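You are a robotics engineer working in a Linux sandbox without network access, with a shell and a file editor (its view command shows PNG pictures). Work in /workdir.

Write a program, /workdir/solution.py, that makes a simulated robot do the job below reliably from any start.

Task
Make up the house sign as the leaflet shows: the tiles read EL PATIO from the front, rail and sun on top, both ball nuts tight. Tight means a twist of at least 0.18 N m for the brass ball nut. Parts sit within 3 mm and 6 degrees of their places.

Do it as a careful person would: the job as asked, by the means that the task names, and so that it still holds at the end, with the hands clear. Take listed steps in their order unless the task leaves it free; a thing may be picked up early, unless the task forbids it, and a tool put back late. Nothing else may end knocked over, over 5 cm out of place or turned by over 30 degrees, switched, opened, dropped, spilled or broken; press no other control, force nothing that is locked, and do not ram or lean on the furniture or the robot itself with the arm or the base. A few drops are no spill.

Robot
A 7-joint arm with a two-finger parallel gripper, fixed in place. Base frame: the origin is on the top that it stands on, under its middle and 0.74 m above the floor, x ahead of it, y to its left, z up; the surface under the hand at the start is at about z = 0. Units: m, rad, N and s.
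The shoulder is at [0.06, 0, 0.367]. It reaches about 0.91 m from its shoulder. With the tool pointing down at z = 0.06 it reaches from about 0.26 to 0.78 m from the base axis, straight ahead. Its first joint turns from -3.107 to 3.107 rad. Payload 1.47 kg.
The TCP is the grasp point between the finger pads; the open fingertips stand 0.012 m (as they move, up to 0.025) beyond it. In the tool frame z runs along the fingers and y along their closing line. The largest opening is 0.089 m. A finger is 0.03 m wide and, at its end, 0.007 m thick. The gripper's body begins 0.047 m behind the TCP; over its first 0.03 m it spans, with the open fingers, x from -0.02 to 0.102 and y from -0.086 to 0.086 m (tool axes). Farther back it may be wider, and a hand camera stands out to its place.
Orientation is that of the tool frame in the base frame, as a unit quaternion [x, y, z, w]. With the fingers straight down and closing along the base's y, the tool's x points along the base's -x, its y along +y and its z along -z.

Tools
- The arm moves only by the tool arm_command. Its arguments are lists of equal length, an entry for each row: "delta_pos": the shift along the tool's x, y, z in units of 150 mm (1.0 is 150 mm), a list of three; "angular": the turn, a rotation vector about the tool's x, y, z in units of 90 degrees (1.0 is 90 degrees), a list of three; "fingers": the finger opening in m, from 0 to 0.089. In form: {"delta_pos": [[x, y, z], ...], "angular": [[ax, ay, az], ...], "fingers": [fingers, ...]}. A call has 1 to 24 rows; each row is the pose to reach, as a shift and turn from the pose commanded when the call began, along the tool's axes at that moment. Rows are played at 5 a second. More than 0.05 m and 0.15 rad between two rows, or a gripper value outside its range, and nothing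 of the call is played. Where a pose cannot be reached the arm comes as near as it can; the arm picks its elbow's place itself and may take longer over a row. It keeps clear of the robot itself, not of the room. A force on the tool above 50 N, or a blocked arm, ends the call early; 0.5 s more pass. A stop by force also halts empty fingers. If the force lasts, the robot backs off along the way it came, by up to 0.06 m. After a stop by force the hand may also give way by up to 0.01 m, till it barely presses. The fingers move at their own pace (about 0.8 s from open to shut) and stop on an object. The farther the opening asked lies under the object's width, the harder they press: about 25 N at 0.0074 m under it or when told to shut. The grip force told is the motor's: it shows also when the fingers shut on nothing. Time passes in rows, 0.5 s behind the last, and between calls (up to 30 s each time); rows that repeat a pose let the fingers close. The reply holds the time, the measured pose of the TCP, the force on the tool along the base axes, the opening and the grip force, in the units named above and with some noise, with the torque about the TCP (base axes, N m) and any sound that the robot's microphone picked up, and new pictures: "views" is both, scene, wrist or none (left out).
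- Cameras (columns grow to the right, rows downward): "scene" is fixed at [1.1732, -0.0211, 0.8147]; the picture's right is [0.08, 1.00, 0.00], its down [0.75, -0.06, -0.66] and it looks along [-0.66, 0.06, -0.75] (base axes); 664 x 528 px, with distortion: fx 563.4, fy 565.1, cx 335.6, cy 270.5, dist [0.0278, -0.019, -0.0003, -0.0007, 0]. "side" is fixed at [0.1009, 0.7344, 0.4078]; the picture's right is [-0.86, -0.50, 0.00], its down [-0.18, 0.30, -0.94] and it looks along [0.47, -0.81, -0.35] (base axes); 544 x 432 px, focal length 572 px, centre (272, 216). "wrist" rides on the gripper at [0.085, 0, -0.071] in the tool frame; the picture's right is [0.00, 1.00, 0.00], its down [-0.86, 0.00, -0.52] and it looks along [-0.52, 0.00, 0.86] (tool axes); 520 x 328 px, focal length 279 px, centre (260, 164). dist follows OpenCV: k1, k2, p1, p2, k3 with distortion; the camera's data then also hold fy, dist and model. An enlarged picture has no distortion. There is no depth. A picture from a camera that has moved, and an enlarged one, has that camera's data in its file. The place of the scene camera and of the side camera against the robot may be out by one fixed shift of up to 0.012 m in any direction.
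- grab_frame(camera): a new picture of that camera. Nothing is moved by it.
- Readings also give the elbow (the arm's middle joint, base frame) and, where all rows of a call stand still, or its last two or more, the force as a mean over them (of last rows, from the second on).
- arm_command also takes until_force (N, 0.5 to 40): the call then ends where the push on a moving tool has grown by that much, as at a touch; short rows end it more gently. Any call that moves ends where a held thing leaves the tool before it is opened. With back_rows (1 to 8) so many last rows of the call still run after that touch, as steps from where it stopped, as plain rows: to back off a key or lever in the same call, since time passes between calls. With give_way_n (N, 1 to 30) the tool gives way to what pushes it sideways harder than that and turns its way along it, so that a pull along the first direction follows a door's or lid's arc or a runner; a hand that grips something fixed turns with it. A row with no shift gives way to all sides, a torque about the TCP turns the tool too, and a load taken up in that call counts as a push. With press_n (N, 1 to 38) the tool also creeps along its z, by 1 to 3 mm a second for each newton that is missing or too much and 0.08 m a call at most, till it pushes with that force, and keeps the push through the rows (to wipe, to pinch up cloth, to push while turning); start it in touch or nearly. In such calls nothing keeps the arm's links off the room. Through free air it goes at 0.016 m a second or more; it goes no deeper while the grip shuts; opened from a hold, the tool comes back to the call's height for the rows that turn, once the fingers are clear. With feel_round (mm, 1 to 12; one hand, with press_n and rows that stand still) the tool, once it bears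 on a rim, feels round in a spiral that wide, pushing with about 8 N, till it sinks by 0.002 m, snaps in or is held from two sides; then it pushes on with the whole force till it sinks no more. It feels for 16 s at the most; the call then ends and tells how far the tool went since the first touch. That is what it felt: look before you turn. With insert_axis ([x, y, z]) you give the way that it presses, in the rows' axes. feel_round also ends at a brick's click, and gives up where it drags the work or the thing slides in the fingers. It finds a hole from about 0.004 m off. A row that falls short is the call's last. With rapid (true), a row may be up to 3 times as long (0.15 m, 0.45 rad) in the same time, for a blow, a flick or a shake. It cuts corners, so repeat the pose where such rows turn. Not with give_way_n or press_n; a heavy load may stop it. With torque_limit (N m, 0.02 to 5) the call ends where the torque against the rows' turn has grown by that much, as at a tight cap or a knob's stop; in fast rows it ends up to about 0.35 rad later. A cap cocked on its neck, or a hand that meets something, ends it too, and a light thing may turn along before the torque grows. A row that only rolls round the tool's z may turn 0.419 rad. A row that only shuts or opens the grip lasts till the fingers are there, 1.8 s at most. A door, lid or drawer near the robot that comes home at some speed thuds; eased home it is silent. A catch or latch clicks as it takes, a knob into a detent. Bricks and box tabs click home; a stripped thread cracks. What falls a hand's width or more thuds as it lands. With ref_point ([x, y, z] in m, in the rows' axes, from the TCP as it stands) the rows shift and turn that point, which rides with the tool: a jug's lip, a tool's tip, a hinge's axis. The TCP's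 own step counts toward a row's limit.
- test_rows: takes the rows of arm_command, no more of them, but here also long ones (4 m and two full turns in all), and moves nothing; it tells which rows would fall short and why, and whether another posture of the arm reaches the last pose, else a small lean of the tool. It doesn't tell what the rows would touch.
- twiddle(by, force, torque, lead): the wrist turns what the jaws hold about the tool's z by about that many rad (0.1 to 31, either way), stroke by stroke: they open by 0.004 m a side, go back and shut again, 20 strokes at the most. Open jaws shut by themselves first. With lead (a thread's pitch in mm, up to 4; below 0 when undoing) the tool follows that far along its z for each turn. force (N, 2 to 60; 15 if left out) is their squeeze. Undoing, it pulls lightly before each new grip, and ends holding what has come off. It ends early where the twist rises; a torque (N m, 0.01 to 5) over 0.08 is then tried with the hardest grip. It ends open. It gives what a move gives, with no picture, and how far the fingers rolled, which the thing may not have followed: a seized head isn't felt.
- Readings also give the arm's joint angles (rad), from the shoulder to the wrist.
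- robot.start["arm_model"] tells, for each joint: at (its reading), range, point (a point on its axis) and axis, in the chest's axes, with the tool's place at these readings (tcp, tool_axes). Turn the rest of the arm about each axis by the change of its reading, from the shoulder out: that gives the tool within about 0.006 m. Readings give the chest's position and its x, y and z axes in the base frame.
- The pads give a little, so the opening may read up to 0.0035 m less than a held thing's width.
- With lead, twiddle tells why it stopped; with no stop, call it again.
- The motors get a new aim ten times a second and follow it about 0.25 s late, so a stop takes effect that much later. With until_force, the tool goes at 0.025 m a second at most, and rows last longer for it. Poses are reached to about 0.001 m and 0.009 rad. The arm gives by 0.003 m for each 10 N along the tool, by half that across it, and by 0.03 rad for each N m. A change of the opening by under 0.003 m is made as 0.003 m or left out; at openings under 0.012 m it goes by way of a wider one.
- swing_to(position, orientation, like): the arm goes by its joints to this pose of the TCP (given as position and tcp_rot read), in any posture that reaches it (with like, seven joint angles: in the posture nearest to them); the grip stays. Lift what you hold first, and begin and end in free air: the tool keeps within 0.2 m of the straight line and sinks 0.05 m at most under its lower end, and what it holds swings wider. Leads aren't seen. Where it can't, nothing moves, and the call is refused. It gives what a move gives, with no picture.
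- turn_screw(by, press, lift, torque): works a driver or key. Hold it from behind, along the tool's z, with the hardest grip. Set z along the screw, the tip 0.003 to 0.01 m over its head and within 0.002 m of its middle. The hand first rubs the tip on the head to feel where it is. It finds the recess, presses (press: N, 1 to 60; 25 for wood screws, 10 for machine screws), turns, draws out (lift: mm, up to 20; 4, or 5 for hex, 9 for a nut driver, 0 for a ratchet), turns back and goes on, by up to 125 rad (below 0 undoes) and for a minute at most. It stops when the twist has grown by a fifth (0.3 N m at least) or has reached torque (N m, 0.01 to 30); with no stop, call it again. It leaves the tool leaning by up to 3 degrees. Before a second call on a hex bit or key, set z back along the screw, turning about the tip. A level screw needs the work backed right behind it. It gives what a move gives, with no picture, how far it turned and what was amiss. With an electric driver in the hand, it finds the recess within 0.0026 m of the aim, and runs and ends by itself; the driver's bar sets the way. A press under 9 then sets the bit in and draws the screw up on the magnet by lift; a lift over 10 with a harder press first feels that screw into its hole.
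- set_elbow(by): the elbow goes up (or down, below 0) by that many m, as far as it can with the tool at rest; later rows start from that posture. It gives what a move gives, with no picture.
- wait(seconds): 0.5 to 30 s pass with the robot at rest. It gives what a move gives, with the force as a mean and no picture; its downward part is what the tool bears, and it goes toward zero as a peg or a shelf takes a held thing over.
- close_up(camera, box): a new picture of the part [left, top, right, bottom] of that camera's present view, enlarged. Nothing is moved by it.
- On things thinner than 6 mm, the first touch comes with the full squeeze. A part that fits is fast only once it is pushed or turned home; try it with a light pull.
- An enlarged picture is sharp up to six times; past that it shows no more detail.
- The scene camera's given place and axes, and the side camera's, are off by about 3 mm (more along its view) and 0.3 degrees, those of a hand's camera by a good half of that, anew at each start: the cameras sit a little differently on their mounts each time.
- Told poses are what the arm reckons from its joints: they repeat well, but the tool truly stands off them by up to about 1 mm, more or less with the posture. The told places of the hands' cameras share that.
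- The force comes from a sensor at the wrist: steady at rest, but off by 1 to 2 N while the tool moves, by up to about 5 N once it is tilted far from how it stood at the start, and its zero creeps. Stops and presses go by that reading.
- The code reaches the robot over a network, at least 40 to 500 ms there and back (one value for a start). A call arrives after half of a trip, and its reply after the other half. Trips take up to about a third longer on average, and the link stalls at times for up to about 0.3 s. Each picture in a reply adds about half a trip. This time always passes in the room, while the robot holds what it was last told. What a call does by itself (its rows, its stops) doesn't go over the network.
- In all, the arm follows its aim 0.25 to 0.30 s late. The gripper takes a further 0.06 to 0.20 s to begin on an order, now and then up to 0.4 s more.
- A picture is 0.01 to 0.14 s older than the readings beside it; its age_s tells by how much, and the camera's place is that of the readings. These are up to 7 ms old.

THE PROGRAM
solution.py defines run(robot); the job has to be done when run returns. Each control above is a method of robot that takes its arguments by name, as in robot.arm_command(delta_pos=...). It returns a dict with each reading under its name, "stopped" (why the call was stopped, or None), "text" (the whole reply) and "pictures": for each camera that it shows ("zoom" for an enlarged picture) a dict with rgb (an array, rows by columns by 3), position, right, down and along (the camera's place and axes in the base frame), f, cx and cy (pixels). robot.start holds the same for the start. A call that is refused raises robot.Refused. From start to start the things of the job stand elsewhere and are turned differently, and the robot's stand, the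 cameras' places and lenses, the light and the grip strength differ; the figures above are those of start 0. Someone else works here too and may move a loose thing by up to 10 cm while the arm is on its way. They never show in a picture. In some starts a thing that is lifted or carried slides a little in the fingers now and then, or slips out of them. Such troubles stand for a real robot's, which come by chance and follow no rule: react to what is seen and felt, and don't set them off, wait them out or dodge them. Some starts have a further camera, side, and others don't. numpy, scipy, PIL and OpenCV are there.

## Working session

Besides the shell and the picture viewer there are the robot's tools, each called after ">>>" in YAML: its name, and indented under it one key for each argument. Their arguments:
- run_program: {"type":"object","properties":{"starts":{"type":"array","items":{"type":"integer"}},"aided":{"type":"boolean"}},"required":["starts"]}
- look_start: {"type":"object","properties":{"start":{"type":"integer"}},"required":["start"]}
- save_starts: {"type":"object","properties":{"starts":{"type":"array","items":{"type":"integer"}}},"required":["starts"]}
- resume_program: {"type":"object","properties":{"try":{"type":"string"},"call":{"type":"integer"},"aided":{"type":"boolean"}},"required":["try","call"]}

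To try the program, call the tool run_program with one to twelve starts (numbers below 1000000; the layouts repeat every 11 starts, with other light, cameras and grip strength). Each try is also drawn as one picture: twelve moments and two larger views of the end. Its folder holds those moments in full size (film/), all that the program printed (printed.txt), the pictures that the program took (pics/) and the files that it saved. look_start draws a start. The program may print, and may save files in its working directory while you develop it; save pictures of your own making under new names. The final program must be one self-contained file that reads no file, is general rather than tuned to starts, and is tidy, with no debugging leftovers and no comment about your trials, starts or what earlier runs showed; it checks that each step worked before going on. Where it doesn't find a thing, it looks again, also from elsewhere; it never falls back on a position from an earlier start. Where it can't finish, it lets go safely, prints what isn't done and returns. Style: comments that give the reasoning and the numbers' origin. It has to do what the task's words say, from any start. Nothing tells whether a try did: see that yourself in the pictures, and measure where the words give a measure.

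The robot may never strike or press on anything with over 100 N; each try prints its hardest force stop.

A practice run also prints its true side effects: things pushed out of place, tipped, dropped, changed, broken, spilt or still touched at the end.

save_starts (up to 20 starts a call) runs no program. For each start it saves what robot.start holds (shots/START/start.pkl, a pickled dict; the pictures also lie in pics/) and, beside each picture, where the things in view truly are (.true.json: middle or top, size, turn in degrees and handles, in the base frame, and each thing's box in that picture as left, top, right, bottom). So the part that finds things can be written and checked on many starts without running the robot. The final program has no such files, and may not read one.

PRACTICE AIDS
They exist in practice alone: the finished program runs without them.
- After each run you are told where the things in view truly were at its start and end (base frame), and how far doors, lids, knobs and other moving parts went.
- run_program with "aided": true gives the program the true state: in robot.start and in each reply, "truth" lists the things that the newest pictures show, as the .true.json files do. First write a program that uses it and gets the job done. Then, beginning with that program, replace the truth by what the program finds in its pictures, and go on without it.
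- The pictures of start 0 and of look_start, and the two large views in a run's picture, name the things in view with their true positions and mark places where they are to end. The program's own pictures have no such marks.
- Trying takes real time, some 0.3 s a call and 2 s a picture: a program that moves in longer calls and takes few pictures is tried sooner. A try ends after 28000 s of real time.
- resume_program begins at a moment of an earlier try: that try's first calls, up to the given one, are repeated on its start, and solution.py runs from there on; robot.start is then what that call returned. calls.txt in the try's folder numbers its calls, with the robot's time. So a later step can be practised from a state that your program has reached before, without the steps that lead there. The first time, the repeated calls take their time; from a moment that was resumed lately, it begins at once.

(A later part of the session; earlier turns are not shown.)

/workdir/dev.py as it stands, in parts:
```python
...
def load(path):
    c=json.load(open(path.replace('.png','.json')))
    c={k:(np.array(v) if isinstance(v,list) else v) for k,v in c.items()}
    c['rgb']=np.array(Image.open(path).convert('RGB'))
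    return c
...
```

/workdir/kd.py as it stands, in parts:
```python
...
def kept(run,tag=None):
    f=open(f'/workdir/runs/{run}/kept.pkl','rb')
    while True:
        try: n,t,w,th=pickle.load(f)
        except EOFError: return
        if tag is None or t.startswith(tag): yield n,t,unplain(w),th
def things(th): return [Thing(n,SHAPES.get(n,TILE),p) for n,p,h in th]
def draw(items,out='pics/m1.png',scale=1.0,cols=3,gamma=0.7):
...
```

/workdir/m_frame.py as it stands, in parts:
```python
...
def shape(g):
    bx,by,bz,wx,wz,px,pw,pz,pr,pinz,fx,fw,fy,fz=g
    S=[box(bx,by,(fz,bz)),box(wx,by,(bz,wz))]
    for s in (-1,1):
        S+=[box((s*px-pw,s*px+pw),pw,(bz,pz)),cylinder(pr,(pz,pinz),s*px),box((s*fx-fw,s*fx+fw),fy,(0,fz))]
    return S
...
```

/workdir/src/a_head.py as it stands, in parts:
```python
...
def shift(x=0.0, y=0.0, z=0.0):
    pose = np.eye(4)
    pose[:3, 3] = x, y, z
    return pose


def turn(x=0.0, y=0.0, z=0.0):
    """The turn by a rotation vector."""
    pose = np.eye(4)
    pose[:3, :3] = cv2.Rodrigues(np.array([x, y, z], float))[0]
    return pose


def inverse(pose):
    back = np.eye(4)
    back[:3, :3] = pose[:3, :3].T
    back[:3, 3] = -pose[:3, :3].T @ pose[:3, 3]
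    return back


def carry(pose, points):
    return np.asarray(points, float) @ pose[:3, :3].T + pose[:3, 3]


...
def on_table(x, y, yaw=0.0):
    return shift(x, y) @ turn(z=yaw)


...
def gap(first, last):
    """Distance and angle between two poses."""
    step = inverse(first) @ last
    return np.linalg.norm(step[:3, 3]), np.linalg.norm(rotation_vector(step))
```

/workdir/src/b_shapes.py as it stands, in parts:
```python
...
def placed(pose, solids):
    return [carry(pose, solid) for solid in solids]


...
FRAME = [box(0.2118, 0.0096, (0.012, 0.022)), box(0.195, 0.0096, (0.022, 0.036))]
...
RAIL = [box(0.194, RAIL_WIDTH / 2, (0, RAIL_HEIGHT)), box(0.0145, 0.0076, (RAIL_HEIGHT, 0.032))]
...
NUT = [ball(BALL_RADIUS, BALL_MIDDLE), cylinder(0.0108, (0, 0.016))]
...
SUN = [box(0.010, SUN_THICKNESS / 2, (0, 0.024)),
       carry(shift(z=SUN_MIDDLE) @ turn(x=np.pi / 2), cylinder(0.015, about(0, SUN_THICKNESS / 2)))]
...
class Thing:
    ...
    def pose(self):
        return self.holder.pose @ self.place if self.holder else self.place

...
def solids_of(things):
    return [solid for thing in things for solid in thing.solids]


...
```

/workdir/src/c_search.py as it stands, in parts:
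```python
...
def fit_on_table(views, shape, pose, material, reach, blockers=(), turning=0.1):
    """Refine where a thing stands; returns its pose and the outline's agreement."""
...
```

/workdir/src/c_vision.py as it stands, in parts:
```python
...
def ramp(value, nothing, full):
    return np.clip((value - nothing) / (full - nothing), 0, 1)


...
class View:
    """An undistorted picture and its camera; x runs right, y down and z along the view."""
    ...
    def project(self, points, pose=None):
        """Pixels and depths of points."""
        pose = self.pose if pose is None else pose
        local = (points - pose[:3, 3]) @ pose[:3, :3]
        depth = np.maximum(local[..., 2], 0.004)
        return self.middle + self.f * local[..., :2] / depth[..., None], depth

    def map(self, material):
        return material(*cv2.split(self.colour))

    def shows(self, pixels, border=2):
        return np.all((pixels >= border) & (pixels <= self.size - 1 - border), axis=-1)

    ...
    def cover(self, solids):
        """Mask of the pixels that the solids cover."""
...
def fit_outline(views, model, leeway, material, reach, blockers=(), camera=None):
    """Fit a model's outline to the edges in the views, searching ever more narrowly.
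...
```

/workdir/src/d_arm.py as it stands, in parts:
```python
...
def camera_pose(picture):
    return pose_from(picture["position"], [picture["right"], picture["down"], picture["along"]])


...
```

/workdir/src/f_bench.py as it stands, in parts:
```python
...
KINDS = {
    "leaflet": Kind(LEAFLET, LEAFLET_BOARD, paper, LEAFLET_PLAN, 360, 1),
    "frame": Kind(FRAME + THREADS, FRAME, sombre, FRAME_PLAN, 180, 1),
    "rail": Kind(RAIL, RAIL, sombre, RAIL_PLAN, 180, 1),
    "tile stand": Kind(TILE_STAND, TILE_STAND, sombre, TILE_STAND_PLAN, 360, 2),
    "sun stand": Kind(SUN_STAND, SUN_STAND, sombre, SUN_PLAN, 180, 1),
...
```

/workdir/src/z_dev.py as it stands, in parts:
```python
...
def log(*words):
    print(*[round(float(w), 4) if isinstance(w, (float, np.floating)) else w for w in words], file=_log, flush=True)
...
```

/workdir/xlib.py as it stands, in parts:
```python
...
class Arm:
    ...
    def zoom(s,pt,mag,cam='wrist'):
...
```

```bash
cd /workdir; cat > lg.sh <<'EOF'
#!/bin/bash
# lg.sh run [from-regex] : compact log
awk "/${2:-.}/{f=1} f" /workdir/runs/$1/log.txt | sed "s/joints allow a turn about the tool's z of: \[[-0-9., ]*\]\( | \)\?//; s/mean force: \[[-0-9., ]*\]\( | \)\?//; s/: the force on the tool changed by as much.*/ TOUCH/" | grep -v '^ *TEXT *$' | grep -v 'TEXT stopped in row [0-9]* TOUCH' | grep -v '^keep' | cut -c1-${3:-260}
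EOF
chmod +x lg.sh; ls runs | tail -2; ./lg.sh 009_start0 '^calibrate' 400 | grep -v '^  \[.*\(swing\|arm_c.* n[12]  \)' | sed 's/ q \[[^]]*\]//' | head -90
```

```text
009_start0
009_start9
calibrate 0.6049 [ 0.5947  0.2138 -0.5818  0.6809  0.0763 -3.332  -2.3264 -3.9886  2.6049]
travel 0.0 0.0 0.02 [0.5703 0.2219 0.212 ] [ 0.41    0.413   0.      1.8394  0.      0.8891 -0.3754]
refine rail 0.9479 [0.5102 0.1612 0.    ] 134.277
grip rail [0.     3.1416 0.    ] [-0.    -0.     0.029] 0.022
travel 0.0 0.0 0.02 [0.5102 0.1612 0.139 ] [ 0.3437  0.3366  0.      2.2114 -0.      0.5935  1.1418]
refine rail 1.0 [0.5092 0.161  0.    ] 134.1229
  [55] arm_c t79.3 n12 {'until_force': 6} [0.5097, 0.1606, 0.0287] F [0.0, -0.2, 0.0] M [0.03, -0.01, 0.0] o 0.042 
  [61] arm_c t85.4 n6  [0.5092, 0.1609, 0.0487] F [0.1, -0.2, -4.3] M [0.04, 0.01, 0.0] o 0.022 
  [62] arm_c t87.1 n5  [0.5085, 0.1609, 0.1392] F [-0.1, -0.1, -4.1] M [0.01, -0.02, 0.0] o 0.022 
travel 0.0 0.0 0.02 [ 0.517  -0.0209  0.228 ] [-0.0456  0.093   0.      2.2359  0.      0.8126  0.7387]
  [69] arm_c t97.2 n8 {'until_force': 6} [0.517, -0.0212, 0.1558] F [-0.2, -0.1, -4.0] M [0.01, -0.02, 0.0] o 0.022 
above [-0.1945  0.2596 37.8364] [ 0.7639 -1.8471  7.3478] [-0.2 -0.1 -4. ] [ 0.01 -0.02  0.  ]
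  [71] arm_c t102.9 n24 {'until_force': 8} [0.5168, -0.0212, 0.1211] F [-0.1, -0.6, -2.4] M [0.2, 0.22, -0.09] o 0.022 
  [72] arm_c t104.5 n4 {'until_force': 8} [0.5169, -0.0211, 0.118] F [-0.6, -0.4, -2.3] M [0.27, 0.22, -0.01] o 0.022 stopped in row 4 TOUCH
home [-0.0529  0.2593  0.0364] [ 0.7645 -1.8484  0.2787] [-0.6 -0.4 -2.3] [ 0.27  0.22 -0.01]
  [73] arm_c t106.0 n3 {'until_force': 8} [0.5172, -0.0214, 0.118] F [-0.6, -0.5, -2.4] M [0.05, 0.03, -0.1] o 0.022 stopped in row 3 TOUCH
home [-0.5843  0.2155  0.0364] [-0.7645  1.8484  0.2787] [-0.6 -0.5 -2.4] [ 0.05  0.03 -0.1 ]
  [74] arm_c t107.5 n3 {'until_force': 8} [0.5171, -0.0212, 0.118] F [-0.2, -0.2, -3.2] M [0.14, 0.13, 0.0] o 0.022 stopped in row 3 TOUCH
home [-0.4479  0.1759  0.0367] [0.3195 4.4614 0.2787] [-0.2 -0.2 -3.2] [0.14 0.13 0.  ]
grip nut [3.1416 0.     0.    ] [0.     0.     0.0418] 0.028
travel 0.0 0.0 0.02 [ 0.5783 -0.3391  0.1518] [-0.5792  0.7041 -0.      1.5555  0.      0.8819 -0.5618]
refine nut 0.4815 [ 0.5746 -0.3362  0.    ] -1.0985
  [84] arm_c t124.2 n11 {'until_force': 6} [0.5741, -0.3367, 0.0423] F [0.0, 0.0, -0.1] M [0.01, -0.01, 0.01] o 0.0416 
  [90] arm_c t130.2 n5  [0.5746, -0.3363, 0.0618] F [-0.1, -0.2, -0.9] M [0.03, -0.01, 0.01] o 0.0276 
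  [91] arm_c t132.0 n5  [0.5744, -0.3363, 0.1521] F [0.0, -0.1, -0.9] M [0.03, 0.01, 0.01] o 0.0276 
travel 0.0 0.0 0.02 [ 0.6614 -0.165   0.2138] [-0.2676  0.6296 -0.      1.4897  0.      1.0223 -0.    ]
  [96] arm_c t138.3 n5 {'until_force': 6} [0.6609, -0.1645, 0.1685] F [0.0, -0.1, -0.9] M [0.02, -0.01, 0.01] o 0.0276 
  [97] arm_c t141.1 n17 {'until_force': 5} [0.6599, -0.165, 0.1556] F [-4.0, -0.1, 1.1] M [0.03, 0.02, 0.0] o 0.0276 stopped in row 11 TOUCH
nut down [-1.6301 -0.2168 -8.1712] [5.4132 4.7653 0.8331] [-4.  -0.1  1.1] [0.03 0.02 0.  ]
  [98] arm_c t142.2 n8 {'until_force': 5} [0.6599, -0.165, 0.1556] F [-3.8, -0.1, 1.1] M [0.03, 0.04, -0.01] o 0.0276 stopped in row 2 TOUCH
nut down [-1.7129 -0.228  -8.1708] [5.1463 6.7477 0.8331] [-3.8 -0.1  1.1] [ 0.03  0.04 -0.01]
  [99] twidd t182.8 n0 {'by': 12.0, 'lead': 1.0, 'torque': 0.25} [0.6604, -0.164, 0.1531] F [0.0, -0.2, -0.1] M [0.04, 0.0, 0.01] o 0.0413 
     TEXT fingers rolled: 12.008 | strokes: 5
twiddled [ -1.2896   0.6199 -10.6722] [   -2.6574    -0.3578 -2574.8717] [ 0.  -0.2 -0.1] [0.04 0.   0.01]
  [102] twidd t244.4 n0 {'by': 31.0, 'lead': 1.0, 'torque': 0.25} [0.6605, -0.165, 0.1517] F [-0.1, -0.1, 0.1] M [0.02, -0.02, 0.01] o 0.0413 
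     TEXT fingers rolled: 16.232 | strokes: 6
twiddled [ -0.5918  -0.3279 -12.0714] [    9.6247    -1.8303 -3098.3285] [-0.1 -0.1  0.1] [ 0.02 -0.02  0.01]
  [105] twidd t300.4 n0 {'by': 31.0, 'lead': 1.0, 'torque': 0.25} [0.6608, -0.1649, 0.1498] F [0.0, -0.3, 0.2] M [0.06, -0.01, 0.01] o 0.0413 the twist at the wrist rose to the torque asked for
     TEXT fingers rolled: 9.477 | strokes: 6 | stopped: the twist at the wrist rose to the torque asked for
twiddled [ -0.6143  -0.6091 -13.9692] [ -11.9605   -1.6103 -366.9871] [ 0.  -0.3  0.2] [ 0.06 -0.01  0.01]
  [107] arm_c t302.9 n3  [0.6613, -0.165, 0.2298] F [0.1, -0.4, 0.3] M [0.06, 0.01, 0.01] o 0.0413 
grip nut [ 2.8316  1.1729 -0.2477] [0.0016 0.0016 0.0416] 0.028
travel 0.0 0.0 0.0112 [0.2354 0.1268 0.1499] [ 0.6442 -0.3801 -0.0024  2.9762 -0.0353  0.7188 -0.1005]
refine nut 0.5 [0.2214 0.1161 0.    ] -0.0097
  [115] arm_c t317.1 n12 {'until_force': 6} [0.2232, 0.1174, 0.0417] F [0.3, -0.5, 0.2] M [0.08, 0.04, -0.01] o 0.042 
  [121] arm_c t322.9 n5  [0.225, 0.1204, 0.061] F [0.2, -0.6, -0.7] M [0.08, 0.02, -0.01] o 0.0276 
  [122] arm_c t324.6 n5  [0.2361, 0.131, 0.1496] F [0.1, -0.6, -1.2] M [0.09, 0.03, -0.01] o 0.0276 
travel 0.0 0.0 0.0128 [0.3726 0.1232 0.2138] [ 0.3754 -0.2666  0.      2.6764  0.      0.7317 -0.    ]
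  [127] arm_c t330.6 n5 {'until_force': 6} [0.3719, 0.1231, 0.1688] F [0.2, -0.2, -0.8] M [0.04, 0.03, 0.01] o 0.0276 
  [128] arm_c t332.0 n17 {'until_force': 5} [0.3719, 0.1234, 0.1658] F [-0.2, -0.6, 0.6] M [0.07, 0.03, 0.01] o 0.0276 stopped in row 4 TOUCH
nut down [-0.1218  0.253   2.0824] [ 2.9995 -7.5913  1.5055] [-0.2 -0.6  0.6] [0.07 0.03 0.01]
  [129] arm_c t333.3 n15 {'until_force': 5} [0.3717, 0.1234, 0.1656] F [-0.4, -0.5, 0.3] M [0.05, 0.02, 0.01] o 0.0276 stopped in row 3 TOUCH
nut down [-0.3278  0.1507  1.9177] [ 2.9995 -7.5913  1.5055] [-0.4 -0.5  0.3] [0.05 0.02 0.01]
  [130] twidd t374.2 n0 {'by': 12.0, 'lead': 1.0, 'torque': 0.25} [0.3715, 0.1232, 0.1637] F [0.2, -0.3, -0.1] M [0.04, 0.02, 0.01] o 0.0416 
     TEXT fingers rolled: 12.008 | strokes: 5
twiddled [-5.1712 -8.6337  1.6139] [ -302.6791  -313.681  -2541.8982] [ 0.2 -0.3 -0.1] [0.04 0.02 0.01]
  [133] twidd t436.0 n0 {'by': 31.0, 'lead': 1.0, 'torque': 0.25} [0.3713, 0.1235, 0.1616] F [-0.1, -0.4, -0.1] M [0.08, -0.02, 0.02] o 0.0413 
     TEXT fingers rolled: 15.882 | strokes: 6
twiddled [-6.2212 -8.566  -0.3987] [ -313.1805  -341.7987 -2719.7725] [-0.1 -0.4 -0.1] [ 0.08 -0.02  0.02]
  [136] twidd t503.3 n0 {'by': 31.0, 'lead': 1.0, 'torque': 0.25} [0.3717, 0.1231, 0.1628] F [0.0, -0.4, -0.1] M [0.06, -0.01, 0.01] o 0.042 the twist at the wrist rose to the torque asked for
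     TEXT fingers rolled: 12.723 | strokes: 7 | stopped: the twist at the wrist rose to the torque asked for
twiddled [ 0.41   -0.5401 -0.8358] [  -1.854   -35.7528 -136.3229] [ 0.  -0.4 -0.1] [ 0.06 -0.01  0.01]
  [138] arm_c t505.6 n3  [0.3715, 0.1232, 0.2432] F [0.2, -0.5, -0.2] M [0.08, 0.03, 0.01] o 0.042 
grip sun [0.     3.1416 0.    ] [-0.     -0.      0.0507] 0.006
travel 0.0 0.0 0.02 [ 0.3702 -0.0411  0.1727] [-0.1316 -0.2269  0.      2.7922  0.      0.5762  1.1488]
refine sun stand 0.5319 [ 0.3696 -0.0406  0.    ] 107.6849
  [146] arm_c t519.5 n12 {'until_force': 6} [0.3697, -0.0408, 0.0632] F [0.0, -0.3, 0.1] M [0.06, 0.0, 0.01] o 0.024 
  [152] arm_c t525.3 n5  [0.3689, -0.0406, 0.0829] F [-0.1, -0.3, -0.8] M [0.06, -0.02, 0.01] o 0.006 
  [153] arm_c t527.0 n5  [0.3696, -0.0403, 0.1731] F [0.2, -0.3, -1.0] M [0.06, 0.01, 0.01] o 0.006 
travel 0.0 0.0 0.02 [ 0.517  -0.0209  0.2677] [-0.0456  0.0297  0.      2.186   0.      0.9258  0.7387]
  [158] arm_c t535.2 n10 {'until_force': 6} [0.5172, -0.0212, 0.1771] F [0.0, -0.2, -0.7] M [0.05, 0.0, 0.02] o 0.006 
above [-0.4444 -0.0364 19.4285]
  [159] arm_c t539.2 n16 {'until_force': 8} [0.5176, -0.021, 0.158] F [-0.4, -0.2, 0.6] M [0.05, 0.03, 0.01] o 0.006 stopped in row 16 TOUCH
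home [-0.5863 -0.4605  0.3285] [-0.4 -0.2  0.6]
```

```bash
cd /workdir && ./lg.sh 009_start9 '^calibrate' 400 | sed 's/ q \[[^]]*\]//' | grep -v '^travel' | cut -c1-230 | head -110
```

```text
calibrate 0.597 [-1.6274  0.7709 -1.9841  0.3922 -0.3078 -4.5782 -0.316   0.6176  1.5357]
  [44] swing t58.2 n0  [0.6355, 0.1246, 0.2117] F [-0.3, -0.1, 0.1] M [0.01, -0.06, 0.0] o 0.0888 
  [45] arm_c t59.0 n1  [0.6356, 0.1236, 0.212] F [-0.2, -0.1, 0.2] M [0.01, -0.03, 0.0] o 0.0888 
refine rail 0.9895 [0.5756 0.0627 0.    ] 141.4443
grip rail [0.     3.1416 0.    ] [-0.    -0.     0.029] 0.022
  [48] arm_c t61.4 n2  [0.6356, 0.1235, 0.212] F [-0.1, -0.1, 0.4] M [0.01, -0.02, 0.0] o 0.0888 
  [49] swing t63.9 n0  [0.5759, 0.0625, 0.1391] F [0.0, -0.1, -0.1] M [0.01, 0.0, 0.0] o 0.0888 
  [50] arm_c t64.7 n1  [0.5761, 0.0628, 0.1393] F [0.2, 0.2, 0.1] M [-0.02, 0.01, 0.0] o 0.0888 
refine rail 0.9286 [0.5748 0.0627 0.    ] 141.3067
  [53] arm_c t67.4 n1  [0.5745, 0.0629, 0.1391] F [-0.2, 0.0, 0.1] M [0.01, -0.04, 0.0] o 0.042 
  [54] arm_c t68.4 n2  [0.5745, 0.0629, 0.1391] F [0.0, -0.2, 0.0] M [0.03, -0.02, 0.0] o 0.042 
  [55] arm_c t73.4 n12 {'until_force': 6} [0.5744, 0.0628, 0.0283] F [-0.3, -0.3, -0.2] M [0.03, -0.05, 0.01] o 0.042 
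  [58] arm_c t76.1 n2  [0.5743, 0.063, 0.0285] F [-1.2, 1.2, 1.7] M [-0.13, -0.24, -0.01] o 0.022 
  [61] arm_c t79.1 n6  [0.575, 0.0628, 0.0494] F [0.1, 0.1, -4.1] M [-0.01, 0.01, -0.01] o 0.022 
  [62] arm_c t80.8 n5  [0.5745, 0.0627, 0.1387] F [0.3, -0.2, -3.8] M [0.04, 0.04, 0.0] o 0.022 
  [63] swing t82.9 n0  [0.5179, -0.0917, 0.2278] F [-0.1, 0.2, -4.0] M [-0.03, -0.02, 0.0] o 0.022 
  [64] arm_c t84.5 n1  [0.5177, -0.0916, 0.2281] F [0.0, -0.2, -4.0] M [0.03, 0.0, 0.0] o 0.022 
  [69] arm_c t90.5 n8 {'until_force': 6} [0.5171, -0.0918, 0.1558] F [0.0, -0.1, -3.7] M [0.01, 0.0, 0.0] o 0.022 
above [ 0.1625  0.5597 37.837 ] [ 4.7819  4.1407 -0.2176] [ 0.  -0.1 -3.7] [0.01 0.   0.  ]
  [71] arm_c t92.9 n24 {'until_force': 8} [0.5166, -0.0915, 0.1475] F [0.1, 0.1, -4.0] M [0.02, 0.01, -0.02] o 0.022 stopped in row 8 TOUCH
home [ 0.7284  0.7002 29.537 ] [ 4.7819  4.1407 -0.2176] [ 0.1  0.1 -4. ] [ 0.02  0.01 -0.02]
  [72] arm_c t94.4 n23 {'until_force': 8} [0.5169, -0.091, 0.1446] F [-1.8, 1.0, -3.7] M [0.09, 0.08, 0.08] o 0.022 stopped in row 4 TOUCH
home [ 0.7176  0.1972 26.6383] [ 6.951   9.3659 -0.2176] [-1.8  1.  -3.7] [0.09 0.08 0.08]
  [73] arm_c t99.4 n21 {'until_force': 8} [0.5169, -0.0919, 0.1175] F [-3.9, 1.4, -2.0] M [-0.09, -0.02, -0.09] o 0.022 stopped in row 21 TOUCH
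home [ 0.6874  0.5829 -0.4617] [ -1.7251 -11.5307  -2.0654] [-3.9  1.4 -2. ] [-0.09 -0.02 -0.09]
  [74] arm_c t101.3 n2  [0.5168, -0.0919, 0.1174] F [0.1, 0.0, 0.2] M [0.01, 0.02, 0.01] o 0.0416 
  [75] arm_c t102.5 n3  [0.5182, -0.0925, 0.1785] F [0.1, -0.4, 0.0] M [0.06, -0.02, 0.0] o 0.0416 
grip nut [3.1416 0.     0.    ] [0.     0.     0.0418] 0.028
  [76] arm_c t103.9 n2  [0.5182, -0.0927, 0.178] F [0.1, 0.1, 0.2] M [-0.02, 0.01, 0.0] o 0.0888 
  [77] swing t106.1 n0  [0.5685, -0.2842, 0.151] F [-0.2, -0.3, 0.4] M [0.05, -0.01, 0.0] o 0.0888 
  [78] arm_c t106.9 n1  [0.5685, -0.2841, 0.1528] F [-0.1, -0.1, -0.1] M [0.02, -0.02, 0.0] o 0.0888 
refine nut 0.3704 [ 0.5664 -0.2853  0.    ] -1.9457
  [81] arm_c t109.6 n1  [0.5657, -0.285, 0.1527] F [-0.2, -0.1, 0.3] M [0.01, -0.03, 0.0] o 0.042 
  [82] arm_c t110.6 n2  [0.5657, -0.285, 0.1526] F [-0.1, -0.1, 0.4] M [0.02, -0.01, 0.0] o 0.042 
  [83] arm_c t115.7 n12 {'until_force': 6} [0.5671, -0.2857, 0.0418] F [-0.3, -0.2, 0.1] M [0.03, -0.04, 0.0] o 0.042 
  [86] arm_c t118.4 n2  [0.5668, -0.2854, 0.0419] F [0.2, 0.0, 0.3] M [-0.01, 0.01, 0.0] o 0.0276 
  [89] arm_c t121.5 n5  [0.5659, -0.285, 0.0613] F [-0.4, 0.2, -0.6] M [-0.03, -0.05, 0.0] o 0.0276 
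  [90] arm_c t123.1 n5  [0.5662, -0.2854, 0.152] F [0.0, -0.1, -0.6] M [0.02, -0.01, 0.0] o 0.0276 
  [91] swing t124.6 n0  [0.6621, -0.2357, 0.2127] F [0.1, -0.1, -0.7] M [0.01, 0.01, 0.01] o 0.0276 
  [92] arm_c t125.5 n1  [0.6621, -0.2355, 0.2147] F [0.1, 0.1, -0.6] M [-0.02, 0.01, 0.0] o 0.0276 
  [95] arm_c t129.3 n5 {'until_force': 6} [0.6622, -0.2356, 0.169] F [0.0, -0.1, -0.7] M [0.02, -0.01, 0.0] o 0.0276 
  [96] arm_c t132.2 n17 {'until_force': 5} [0.6609, -0.2356, 0.1548] F [-3.7, 0.8, 1.1] M [0.02, 0.02, 0.01] o 0.0276 stopped in row 12 TOUCH
nut down [-1.482  -0.2918 -8.9708] [ 0.4811  8.2335 -5.0835] [-3.7  0.8  1.1] [0.02 0.02 0.01]
  [97] arm_c t133.6 n8 {'until_force': 5} [0.6609, -0.2356, 0.1548] F [-3.9, 0.8, 1.3] M [0.05, 0.02, -0.01] o 0.0276 stopped in row 4 TOUCH
nut down [-1.4668 -0.3743 -8.9709] [-1.4848  7.8638 -3.1185] [-3.9  0.8  1.3] [ 0.05  0.02 -0.01]
  [98] twidd t175.4 n0 {'by': 12.0, 'lead': 1.0, 'torque': 0.25} [0.6606, -0.2356, 0.1525] F [0.1, -0.2, 0.3] M [0.04, 0.01, 0.0] o 0.0412 
     TEXT fingers rolled: 12.008 | strokes: 5
twiddled [ -1.5669  -0.497  -11.2719] [   -5.2842    -0.9977 -2586.1323] [ 0.1 -0.2  0.3] [0.04 0.01 0.  ]
  [101] twidd t237.7 n0 {'by': 31.0, 'lead': 1.0, 'torque': 0.25} [0.6617, -0.2362, 0.1504] F [0.1, -0.2, 0.3] M [0.02, 0.0, 0.0] o 0.0412 
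     TEXT fingers rolled: 16.232 | strokes: 6
twiddled [ -0.1745  -0.5797 -13.3723] [    0.        -0.     -3116.0843] [ 0.1 -0.2  0.3] [0.02 0.   0.  ]
  [104] twidd t294.8 n0 {'by': 31.0, 'lead': 1.0, 'torque': 0.25} [0.6614, -0.236, 0.1485] F [0.1, 0.0, 0.2] M [0.0, 0.01, 0.0] o 0.0412 the twist at the wrist rose to the torque asked for
     TEXT fingers rolled: 9.46 | strokes: 6 | stopped: the twist at the wrist rose to the torque asked for
twiddled [ -0.6127  -0.6687 -15.2718] [  -4.3299    1.2312 -401.8916] [0.1 0.  0.2] [0.   0.01 0.  ]
  [105] arm_c t295.9 n2  [0.6614, -0.236, 0.1485] F [0.1, 0.2, 0.3] M [-0.03, 0.0, 0.01] o 0.0412 
  [106] arm_c t297.2 n3  [0.6611, -0.236, 0.2292] F [-0.1, -0.1, 0.4] M [0.01, -0.01, 0.0] o 0.0412 
grip nut [ 2.9803  0.7986 -0.2607] [0.0019 0.0011 0.0416] 0.028
  [107] arm_c t299.4 n2  [0.6608, -0.2358, 0.2284] F [-0.2, -0.1, 0.2] M [0.01, -0.02, 0.0] o 0.0883 
  [108] swing t302.2 n0  [0.2585, 0.0809, 0.1493] F [-0.3, 0.0, 0.6] M [0.0, -0.06, 0.01] o 0.0883 
  [109] arm_c t303.1 n1  [0.2598, 0.0815, 0.1504] F [0.0, 0.0, 0.2] M [0.0, 0.0, 0.01] o 0.0883 
refine nut 0.4138 [0.2409 0.0689 0.    ] -0.593
  [112] arm_c t305.2 n1  [0.2597, 0.0791, 0.1508] F [-0.1, 0.1, 0.5] M [-0.01, -0.03, 0.0] o 0.042 
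  [113] arm_c t306.3 n2  [0.2595, 0.0791, 0.1507] F [-0.1, 0.3, 0.3] M [-0.05, -0.03, 0.01] o 0.042 
  [114] arm_c t311.3 n12 {'until_force': 6} [0.2428, 0.0698, 0.0417] F [-0.1, 0.0, 0.3] M [0.0, -0.03, 0.01] o 0.042 
  [117] arm_c t314.0 n2  [0.2429, 0.0699, 0.0417] F [0.0, -0.2, 0.5] M [0.02, -0.06, 0.02] o 0.0276 
  [120] arm_c t316.8 n5  [0.2463, 0.0716, 0.0607] F [-0.1, 0.0, -0.9] M [-0.01, -0.03, -0.01] o 0.0276 
  [121] arm_c t318.5 n5  [0.2592, 0.0796, 0.1503] F [-0.1, 0.0, -0.6] M [-0.01, -0.02, 0.02] o 0.0276 
  [122] swing t319.8 n0  [0.374, 0.0514, 0.2134] F [-0.4, -0.1, -0.6] M [0.01, -0.08, 0.0] o 0.0276 
  [123] arm_c t320.6 n1  [0.3724, 0.0529, 0.2136] F [0.0, 0.1, -0.6] M [-0.02, 0.0, 0.01] o 0.0276 
  [126] arm_c t324.3 n5 {'until_force': 6} [0.3724, 0.0531, 0.1689] F [0.3, -0.2, -0.7] M [0.02, 0.04, 0.01] o 0.0276 
  [127] arm_c t325.9 n17 {'until_force': 5} [0.3724, 0.0531, 0.1657] F [-0.2, 0.0, 0.9] M [-0.01, 0.04, 0.01] o 0.0276 stopped in row 5 TOUCH
nut down [-0.7322  0.6242  2.0042] [-0.4563  2.0391  2.5878] [-0.2  0.   0.9] [-0.01  0.04  0.01]
  [128] arm_c t327.2 n15 {'until_force': 5} [0.3722, 0.0534, 0.1652] F [-0.4, 0.3, -0.6] M [-0.04, -0.06, 0.01] o 0.0276 stopped in row 4 TOUCH
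nut down [-1.0223  0.8277  1.5329] [0.3743 0.2161 2.4511] [-0.4  0.3 -0.6] [-0.04 -0.06  0.01]
  [129] twidd t348.0 n0 {'by': 12.0, 'lead': 1.0, 'torque': 0.25} [0.3722, 0.0533, 0.1625] F [0.0, -0.1, 0.5] M [0.02, 0.0, 0.02] o 0.0 the grip shut on nothing
     TEXT heard: thud | fingers rolled: 2.793 | strokes: 2 | stopped: the grip shut on nothing
twiddled [-2.524   1.7121 -1.0697] [ 49.6983  31.199  343.1417] [ 0.  -0.1  0.5] [0.02 0.   0.02]
  [132] arm_c t350.9 n2  [0.3722, 0.0533, 0.1625] F [0.3, 0.0, 0.4] M [0.01, 0.04, 0.02] o 0.0416 
  [133] arm_c t352.1 n3  [0.3719, 0.0532, 0.2419] F [0.1, 0.1, 0.0] M [-0.02, 0.01, 0.01] o 0.0416 
grip sun [-0.     -2.9671 -0.    ] [ 0.0022 -0.      0.0505] 0.006
  [134] arm_c t353.8 n2  [0.3721, 0.0533, 0.2418] F [-0.1, 0.2, 0.1] M [-0.03, -0.01, 0.01] o 0.0888 
  [135] swing t356.3 n0  [0.3426, -0.0448, 0.172] F [0.2, 0.3, 0.2] M [-0.03, 0.03, 0.0] o 0.0888 
  [136] arm_c t357.1 n1  [0.3441, -0.0447, 0.1721] F [0.1, 0.4, -0.1] M [-0.04, 0.02, 0.0] o 0.0888 
refine sun stand 0.4318 [ 0.3454 -0.049   0.    ] 128.6399
  [139] arm_c t359.7 n1  [0.3446, -0.0473, 0.1729] F [-0.1, 0.1, 0.2] M [-0.01, -0.02, 0.01] o 0.0237 
  [140] arm_c t360.8 n2  [0.3446, -0.0473, 0.1729] F [0.2, 0.2, 0.2] M [-0.02, 0.02, 0.0] o 0.0237 
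  [141] arm_c t365.8 n12 {'until_force': 6} [0.3444, -0.0477, 0.0625] F [0.1, 0.4, 0.1] M [-0.07, 0.02, 0.0] o 0.0237 
  [144] arm_c t368.6 n2  [0.3443, -0.0481, 0.0625] F [-0.1, 0.3, 0.4] M [-0.05, 0.0, 0.01] o 0.006 
  [147] arm_c t371.5 n5  [0.3437, -0.0482, 0.0826] F [0.1, -0.1, -0.5] M [0.01, 0.02, 0.01] o 0.006 
  [148] arm_c t373.3 n5  [0.3437, -0.0472, 0.1723] F [0.2, 0.2, -0.7] M [-0.03, 0.04, -0.01] o 0.006 
  [149] swing t375.0 n0  [0.5159, -0.0909, 0.2666] F [0.0, 0.4, -0.5] M [-0.06, 0.0, -0.01] o 0.006 
  [150] arm_c t375.8 n1  [0.5163, -0.0901, 0.2683] F [-0.4, 0.2, -0.3] M [-0.02, -0.04, 0.01] o 0.006 
  [153] arm_c t381.4 n10 {'until_force': 6} [0.5162, -0.0892, 0.1769] F [0.1, 0.3, -0.3] M [-0.03, 0.02, 0.01] o 0.006 
above [ 0.3327 -0.8962 19.4311]
  [154] arm_c t383.7 n16 {'until_force': 8} [0.5166, -0.0894, 0.1712] F [-0.1, 0.3, 0.7] M [-0.02, 0.07, 0.01] o 0.006 stopped in row 9 TOUCH
home [-0.0918 -1.0369 13.7311] [-0.1  0.3  0.7]
  [155] arm_c t384.9 n2  [0.5167, -0.0894, 0.1711] F [0.0, 0.1, 0.1] M [0.0, 0.01, 0.01] o 0.0239 
     TEXT heard: thud
  [156] arm_c t385.9 n2  [0.5159, -0.0898, 0.2077] F [0.3, 0.1, 0.0] M [0.0, 0.06, -0.01] o 0.0239 
```

View /workdir/runs/009_start9/film.png

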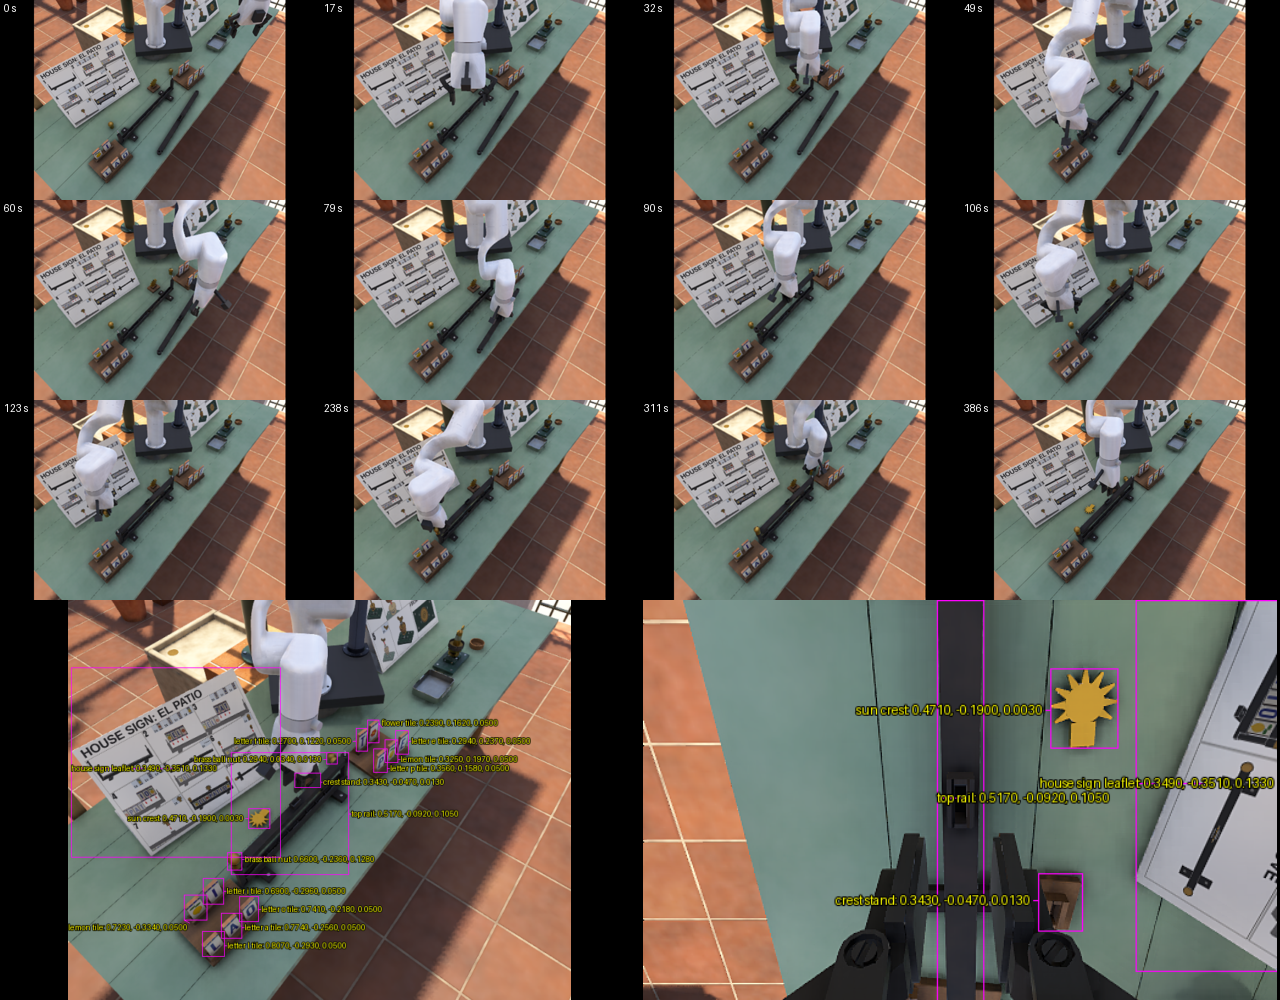

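```bash
cd /workdir
cat > t_cal.py <<'EOF'
from kd import *
import glob,sys
def calviews(run):
    fs=sorted(glob.glob(f'runs/{run}/pics/*zoom.png'))[:6]
    c0=load(f'runs/{run}/pics/000_wrist.png'); st=int(run.split('start')[1])
    mount=np.array([[0,-0.8551,-0.5185,0.085],[1,0,0,0],[0,-0.5185,0.8551,-0.0703],[0,0,0,1]])
    out=[]
    for f in fs:
        c=load(f); t=camera_pose(c); out.append(View(c,t,np.eye(4),t@inverse(mount),0.089))
    return out
def world(run):
    n,t,w,th=next(kept(run)); return things(th)
def cal(views,T,shape,mat,lee=()):
    fr=[t for t in T if t.name=='frame'][0]
    B=solids_of([x for x in T if x is not fr and x.name not in('plinth','leaflet')])
    corr=lambda v: shift(*v[3:6])@turn(*v[6:9])
    model=lambda v,_: placed(fr.pose@on_table(*v[:3]),shape(v[9:]))
    v,ag=fit_outline(views,model,[.005,.005,.02]+[.002]*3+[.004]*3+list(lee),mat,0.006,B,lambda v,view:view.told@corr(v))
    return v,ag,model(v,None),B
if __name__=='__main__':
  for run in ('008_start0','009_start0','009_start9'):
    vs=calviews(run); T=world(run)
    for name,mat in (('sombre',sombre),('iron',iron),('dark',lambda r,g,b:ramp(g,0.75,0.35))):
        v,ag,S,B=cal(vs,T,lambda g:FRAME,mat); print(run,name,round(ag,2),(v*1000).round(2))
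  v,ag,S,B=cal(vs,T,lambda g:FRAME,sombre)
  draw([(x,S,B) for x in vs[:4]],scale=1.6,cols=2,gamma=0.8)
EOF
python3 t_cal.py
```

```text
008_start0 sombre 0.61 [-0.    0.    0.    0.6   0.18 -3.26 -2.12 -3.88  2.32]
008_start0 iron 0.79 [ 0.07  0.08  0.16  0.97  1.53 -8.76  2.76 -4.85  1.98]
008_start0 dark 0.57 [-0.    0.05 -0.13  0.63  0.32 -3.35 -1.89 -3.97  2.81]
009_start0 sombre 0.61 [ 0.   -0.   -0.01  0.69  0.08 -3.34 -2.31 -4.01  2.6 ]
009_start0 iron 0.8 [ 0.17  0.06 -0.07  1.27  1.39 -8.59  2.38 -5.95  2.26]
009_start0 dark 0.57 [ 0.02  0.06 -0.15  0.71  0.23 -3.42 -2.07 -4.03  3.08]
009_start9 sombre 0.59 [-0.    0.    0.01  0.4  -0.32 -4.58 -0.35  0.61  1.54]
009_start9 iron 0.81 [-0.06  0.08 -0.07  1.07  0.51 -9.12  2.94 -1.59  0.63]
009_start9 dark 0.54 [ 0.08 -0.   -0.09  0.82 -0.63 -3.79 -1.87 -1.27  1.69]
```

View /workdir/pics/m1.png

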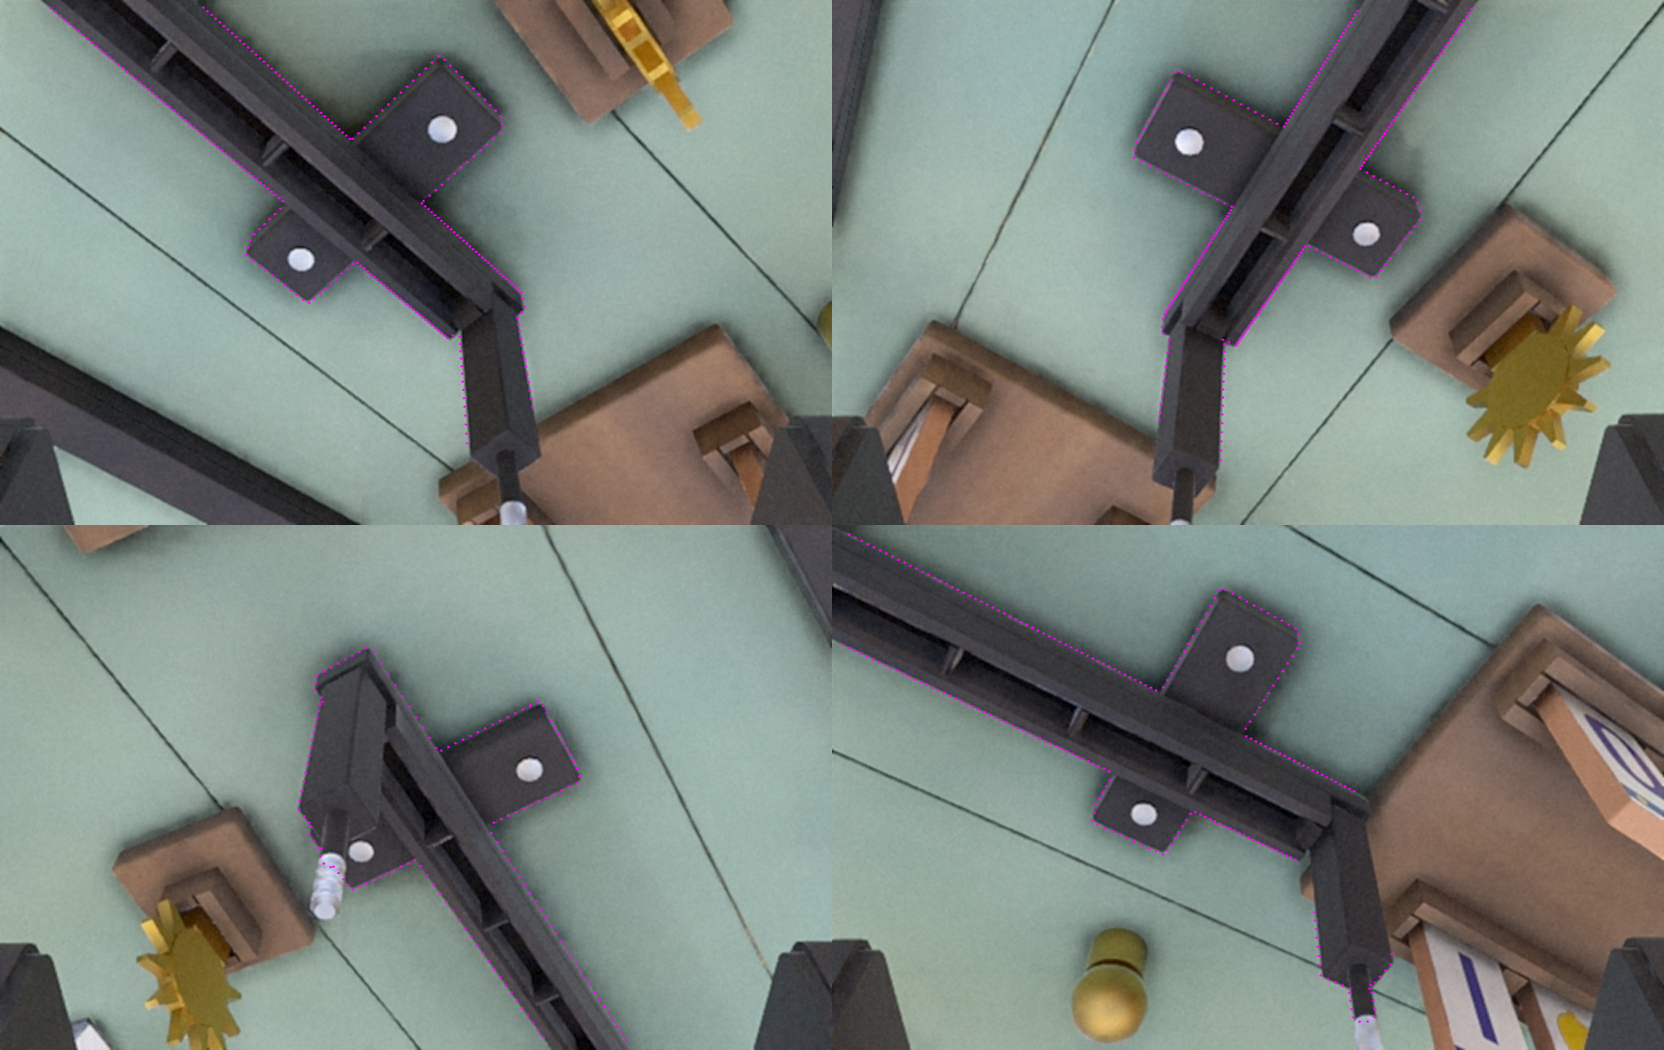

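```bash
cd /workdir && cat > t_screw.py <<'EOF'
from t_cal import *
from scipy.optimize import least_squares
def silver(r,g,b): return ramp(np.minimum(r,b),0.6,1.1)
def obs(vs,fr):
    O=[]
    for k,v in enumerate(vs):
        for sx in (-1,1):
            for sy in (-1,1):
                P=carry(fr,[sx*.15,sy*.032,.013]); px,d=v.project(P)
                if not v.shows(px,15) or v.cover(v.hidden)[int(px[1]),int(px[0])]: continue
                r=int(0.008*v.f/d); x,y=np.round(px).astype(int)
                if min(x,y)<r: continue
                w=v.map(silver)[y-r:y+r+1,x-r:x+r+1]
                n,lab,st,ce=cv2.connectedComponentsWithStats((w>0.5).astype(np.uint8))
                if n<2: continue
                i=1+np.argmin(np.linalg.norm(ce[1:]-r,axis=1)); m=cv2.dilate((lab==i).astype(np.uint8),np.ones((3,3)))*w
                Y,X=np.mgrid[:m.shape[0],:m.shape[1]]; c=np.array([(m*X).sum(),(m*Y).sum()])/m.sum()+[x-r,y-r]
                dia=max(st[i,2],st[i,3])*d/v.f
                if 0.0065<dia<0.0095 and st[i,4]>0.7*st[i,2]*st[i,3]: O.append((v,sx,sy,c,dia))
    return O
def mk(f):
    c=load(f); t=camera_pose(c); mount=np.array([[0,-0.8551,-0.5185,0.085],[1,0,0,0],[0,-0.5185,0.8551,-0.0703],[0,0,0,1]])
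    return View(c,t,np.eye(4),t@inverse(mount),0.0)
for run in ('008_start0','009_start9','all0'):
    r=run if run!='all0' else '008_start0'
    vs=calviews(r); fr=[t for t in world(r) if t.name=='frame'][0].pose
    if run=='all0': vs+=[mk(f) for f in sorted(glob.glob('runs/00[4678]_start0/pics/*[mt].png')) if load(f)['position'][2]<0.42 and abs(load(f)['position'][1]-0.7344)>0.01][:60]
    O=obs(vs,fr); print(run,len(O),np.median([o[4] for o in O]))
    for free in (0,1):
        def res(x):
            R=[]
            for v,sx,sy,c,_ in O:
                px,d=v.project(carry(fr@on_table(*x[:3]),[sx*(.15+x[9]),sy*(.032+x[10]),.013+x[11]]),v.told@shift(*x[3:6])@turn(*x[6:9]))
                R+=list((px-c)*d/v.f/0.0003)
            return np.r_[R,x[3:6]/.003,x[6:9]/.004,x[9:]/(0.003 if free else 1e-6)]
        s=least_squares(res,np.zeros(12),loss='soft_l1',x_scale=1e-3); print((s.x*1000).round(2),np.median(np.abs(s.fun[:-9]))*0.3)
EOF
python3 t_screw.py
```

```text
008_start0 12 0.008436912671312618
[ 0.13 -0.04  0.06 -0.21  0.27  0.14  0.01 -1.06  2.27 -0.   -0.   -0.  ] 0.045760679469180145
[ 0.13 -0.04  0.07 -0.24  0.22  0.21  0.06 -0.92  2.3  -0.06 -0.03 -0.12] 0.043331006834486006
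009_start9 12 0.008228396149992032
[ 0.11 -0.08 -0.16  0.32 -0.61 -1.46  0.29  0.78  1.1   0.   -0.   -0.  ] 0.08148479750240682
[ 0.11 -0.09 -0.16  0.31 -0.5  -0.24  0.34  0.79  1.09  0.1  -0.17  0.27] 0.08551445196127747
all0 64 0.00847478199076072
[ 0.07 -0.   -0.22  0.26  0.49 -0.24  0.8  -2.6   2.22 -0.    0.    0.  ] 0.11387513379548977
[ 0.07 -0.01 -0.19  0.17  0.7  -0.62  1.18 -2.25  2.42 -0.1   0.08  0.15] 0.10420012434386795
```

```bash
cd /workdir && python3 - <<'EOF'
from kd import *
it=[]
H=list(kept('009_start9','held'))
for (n,t,(v,pl),th),S in zip(H,(RAIL,RAIL,NUT,NUT,SUN)):
    v.hidden=[]; it.append((v,placed(v.tool@pl,S),[],str(n)))
for n,t,(vs,pose),th in list(kept('009_start9','refine'))[1:]:
    k=t[7:]; T=things(th); st=min([x for x in T if x.name==k],key=lambda x:gap(x.pose,pose)[0])
    B=solids_of([x for x in T if x is not st and x.name not in('plinth','leaflet')])
    p,ag=fit_on_table(vs,KINDS[k].outline,pose,KINDS[k].material,0.008,B)
    it.append((vs[0],placed(p,KINDS[k].outline),B,f'{n} {ag:.2f}'))
draw(it)
EOF
```

```text
(no output)
```

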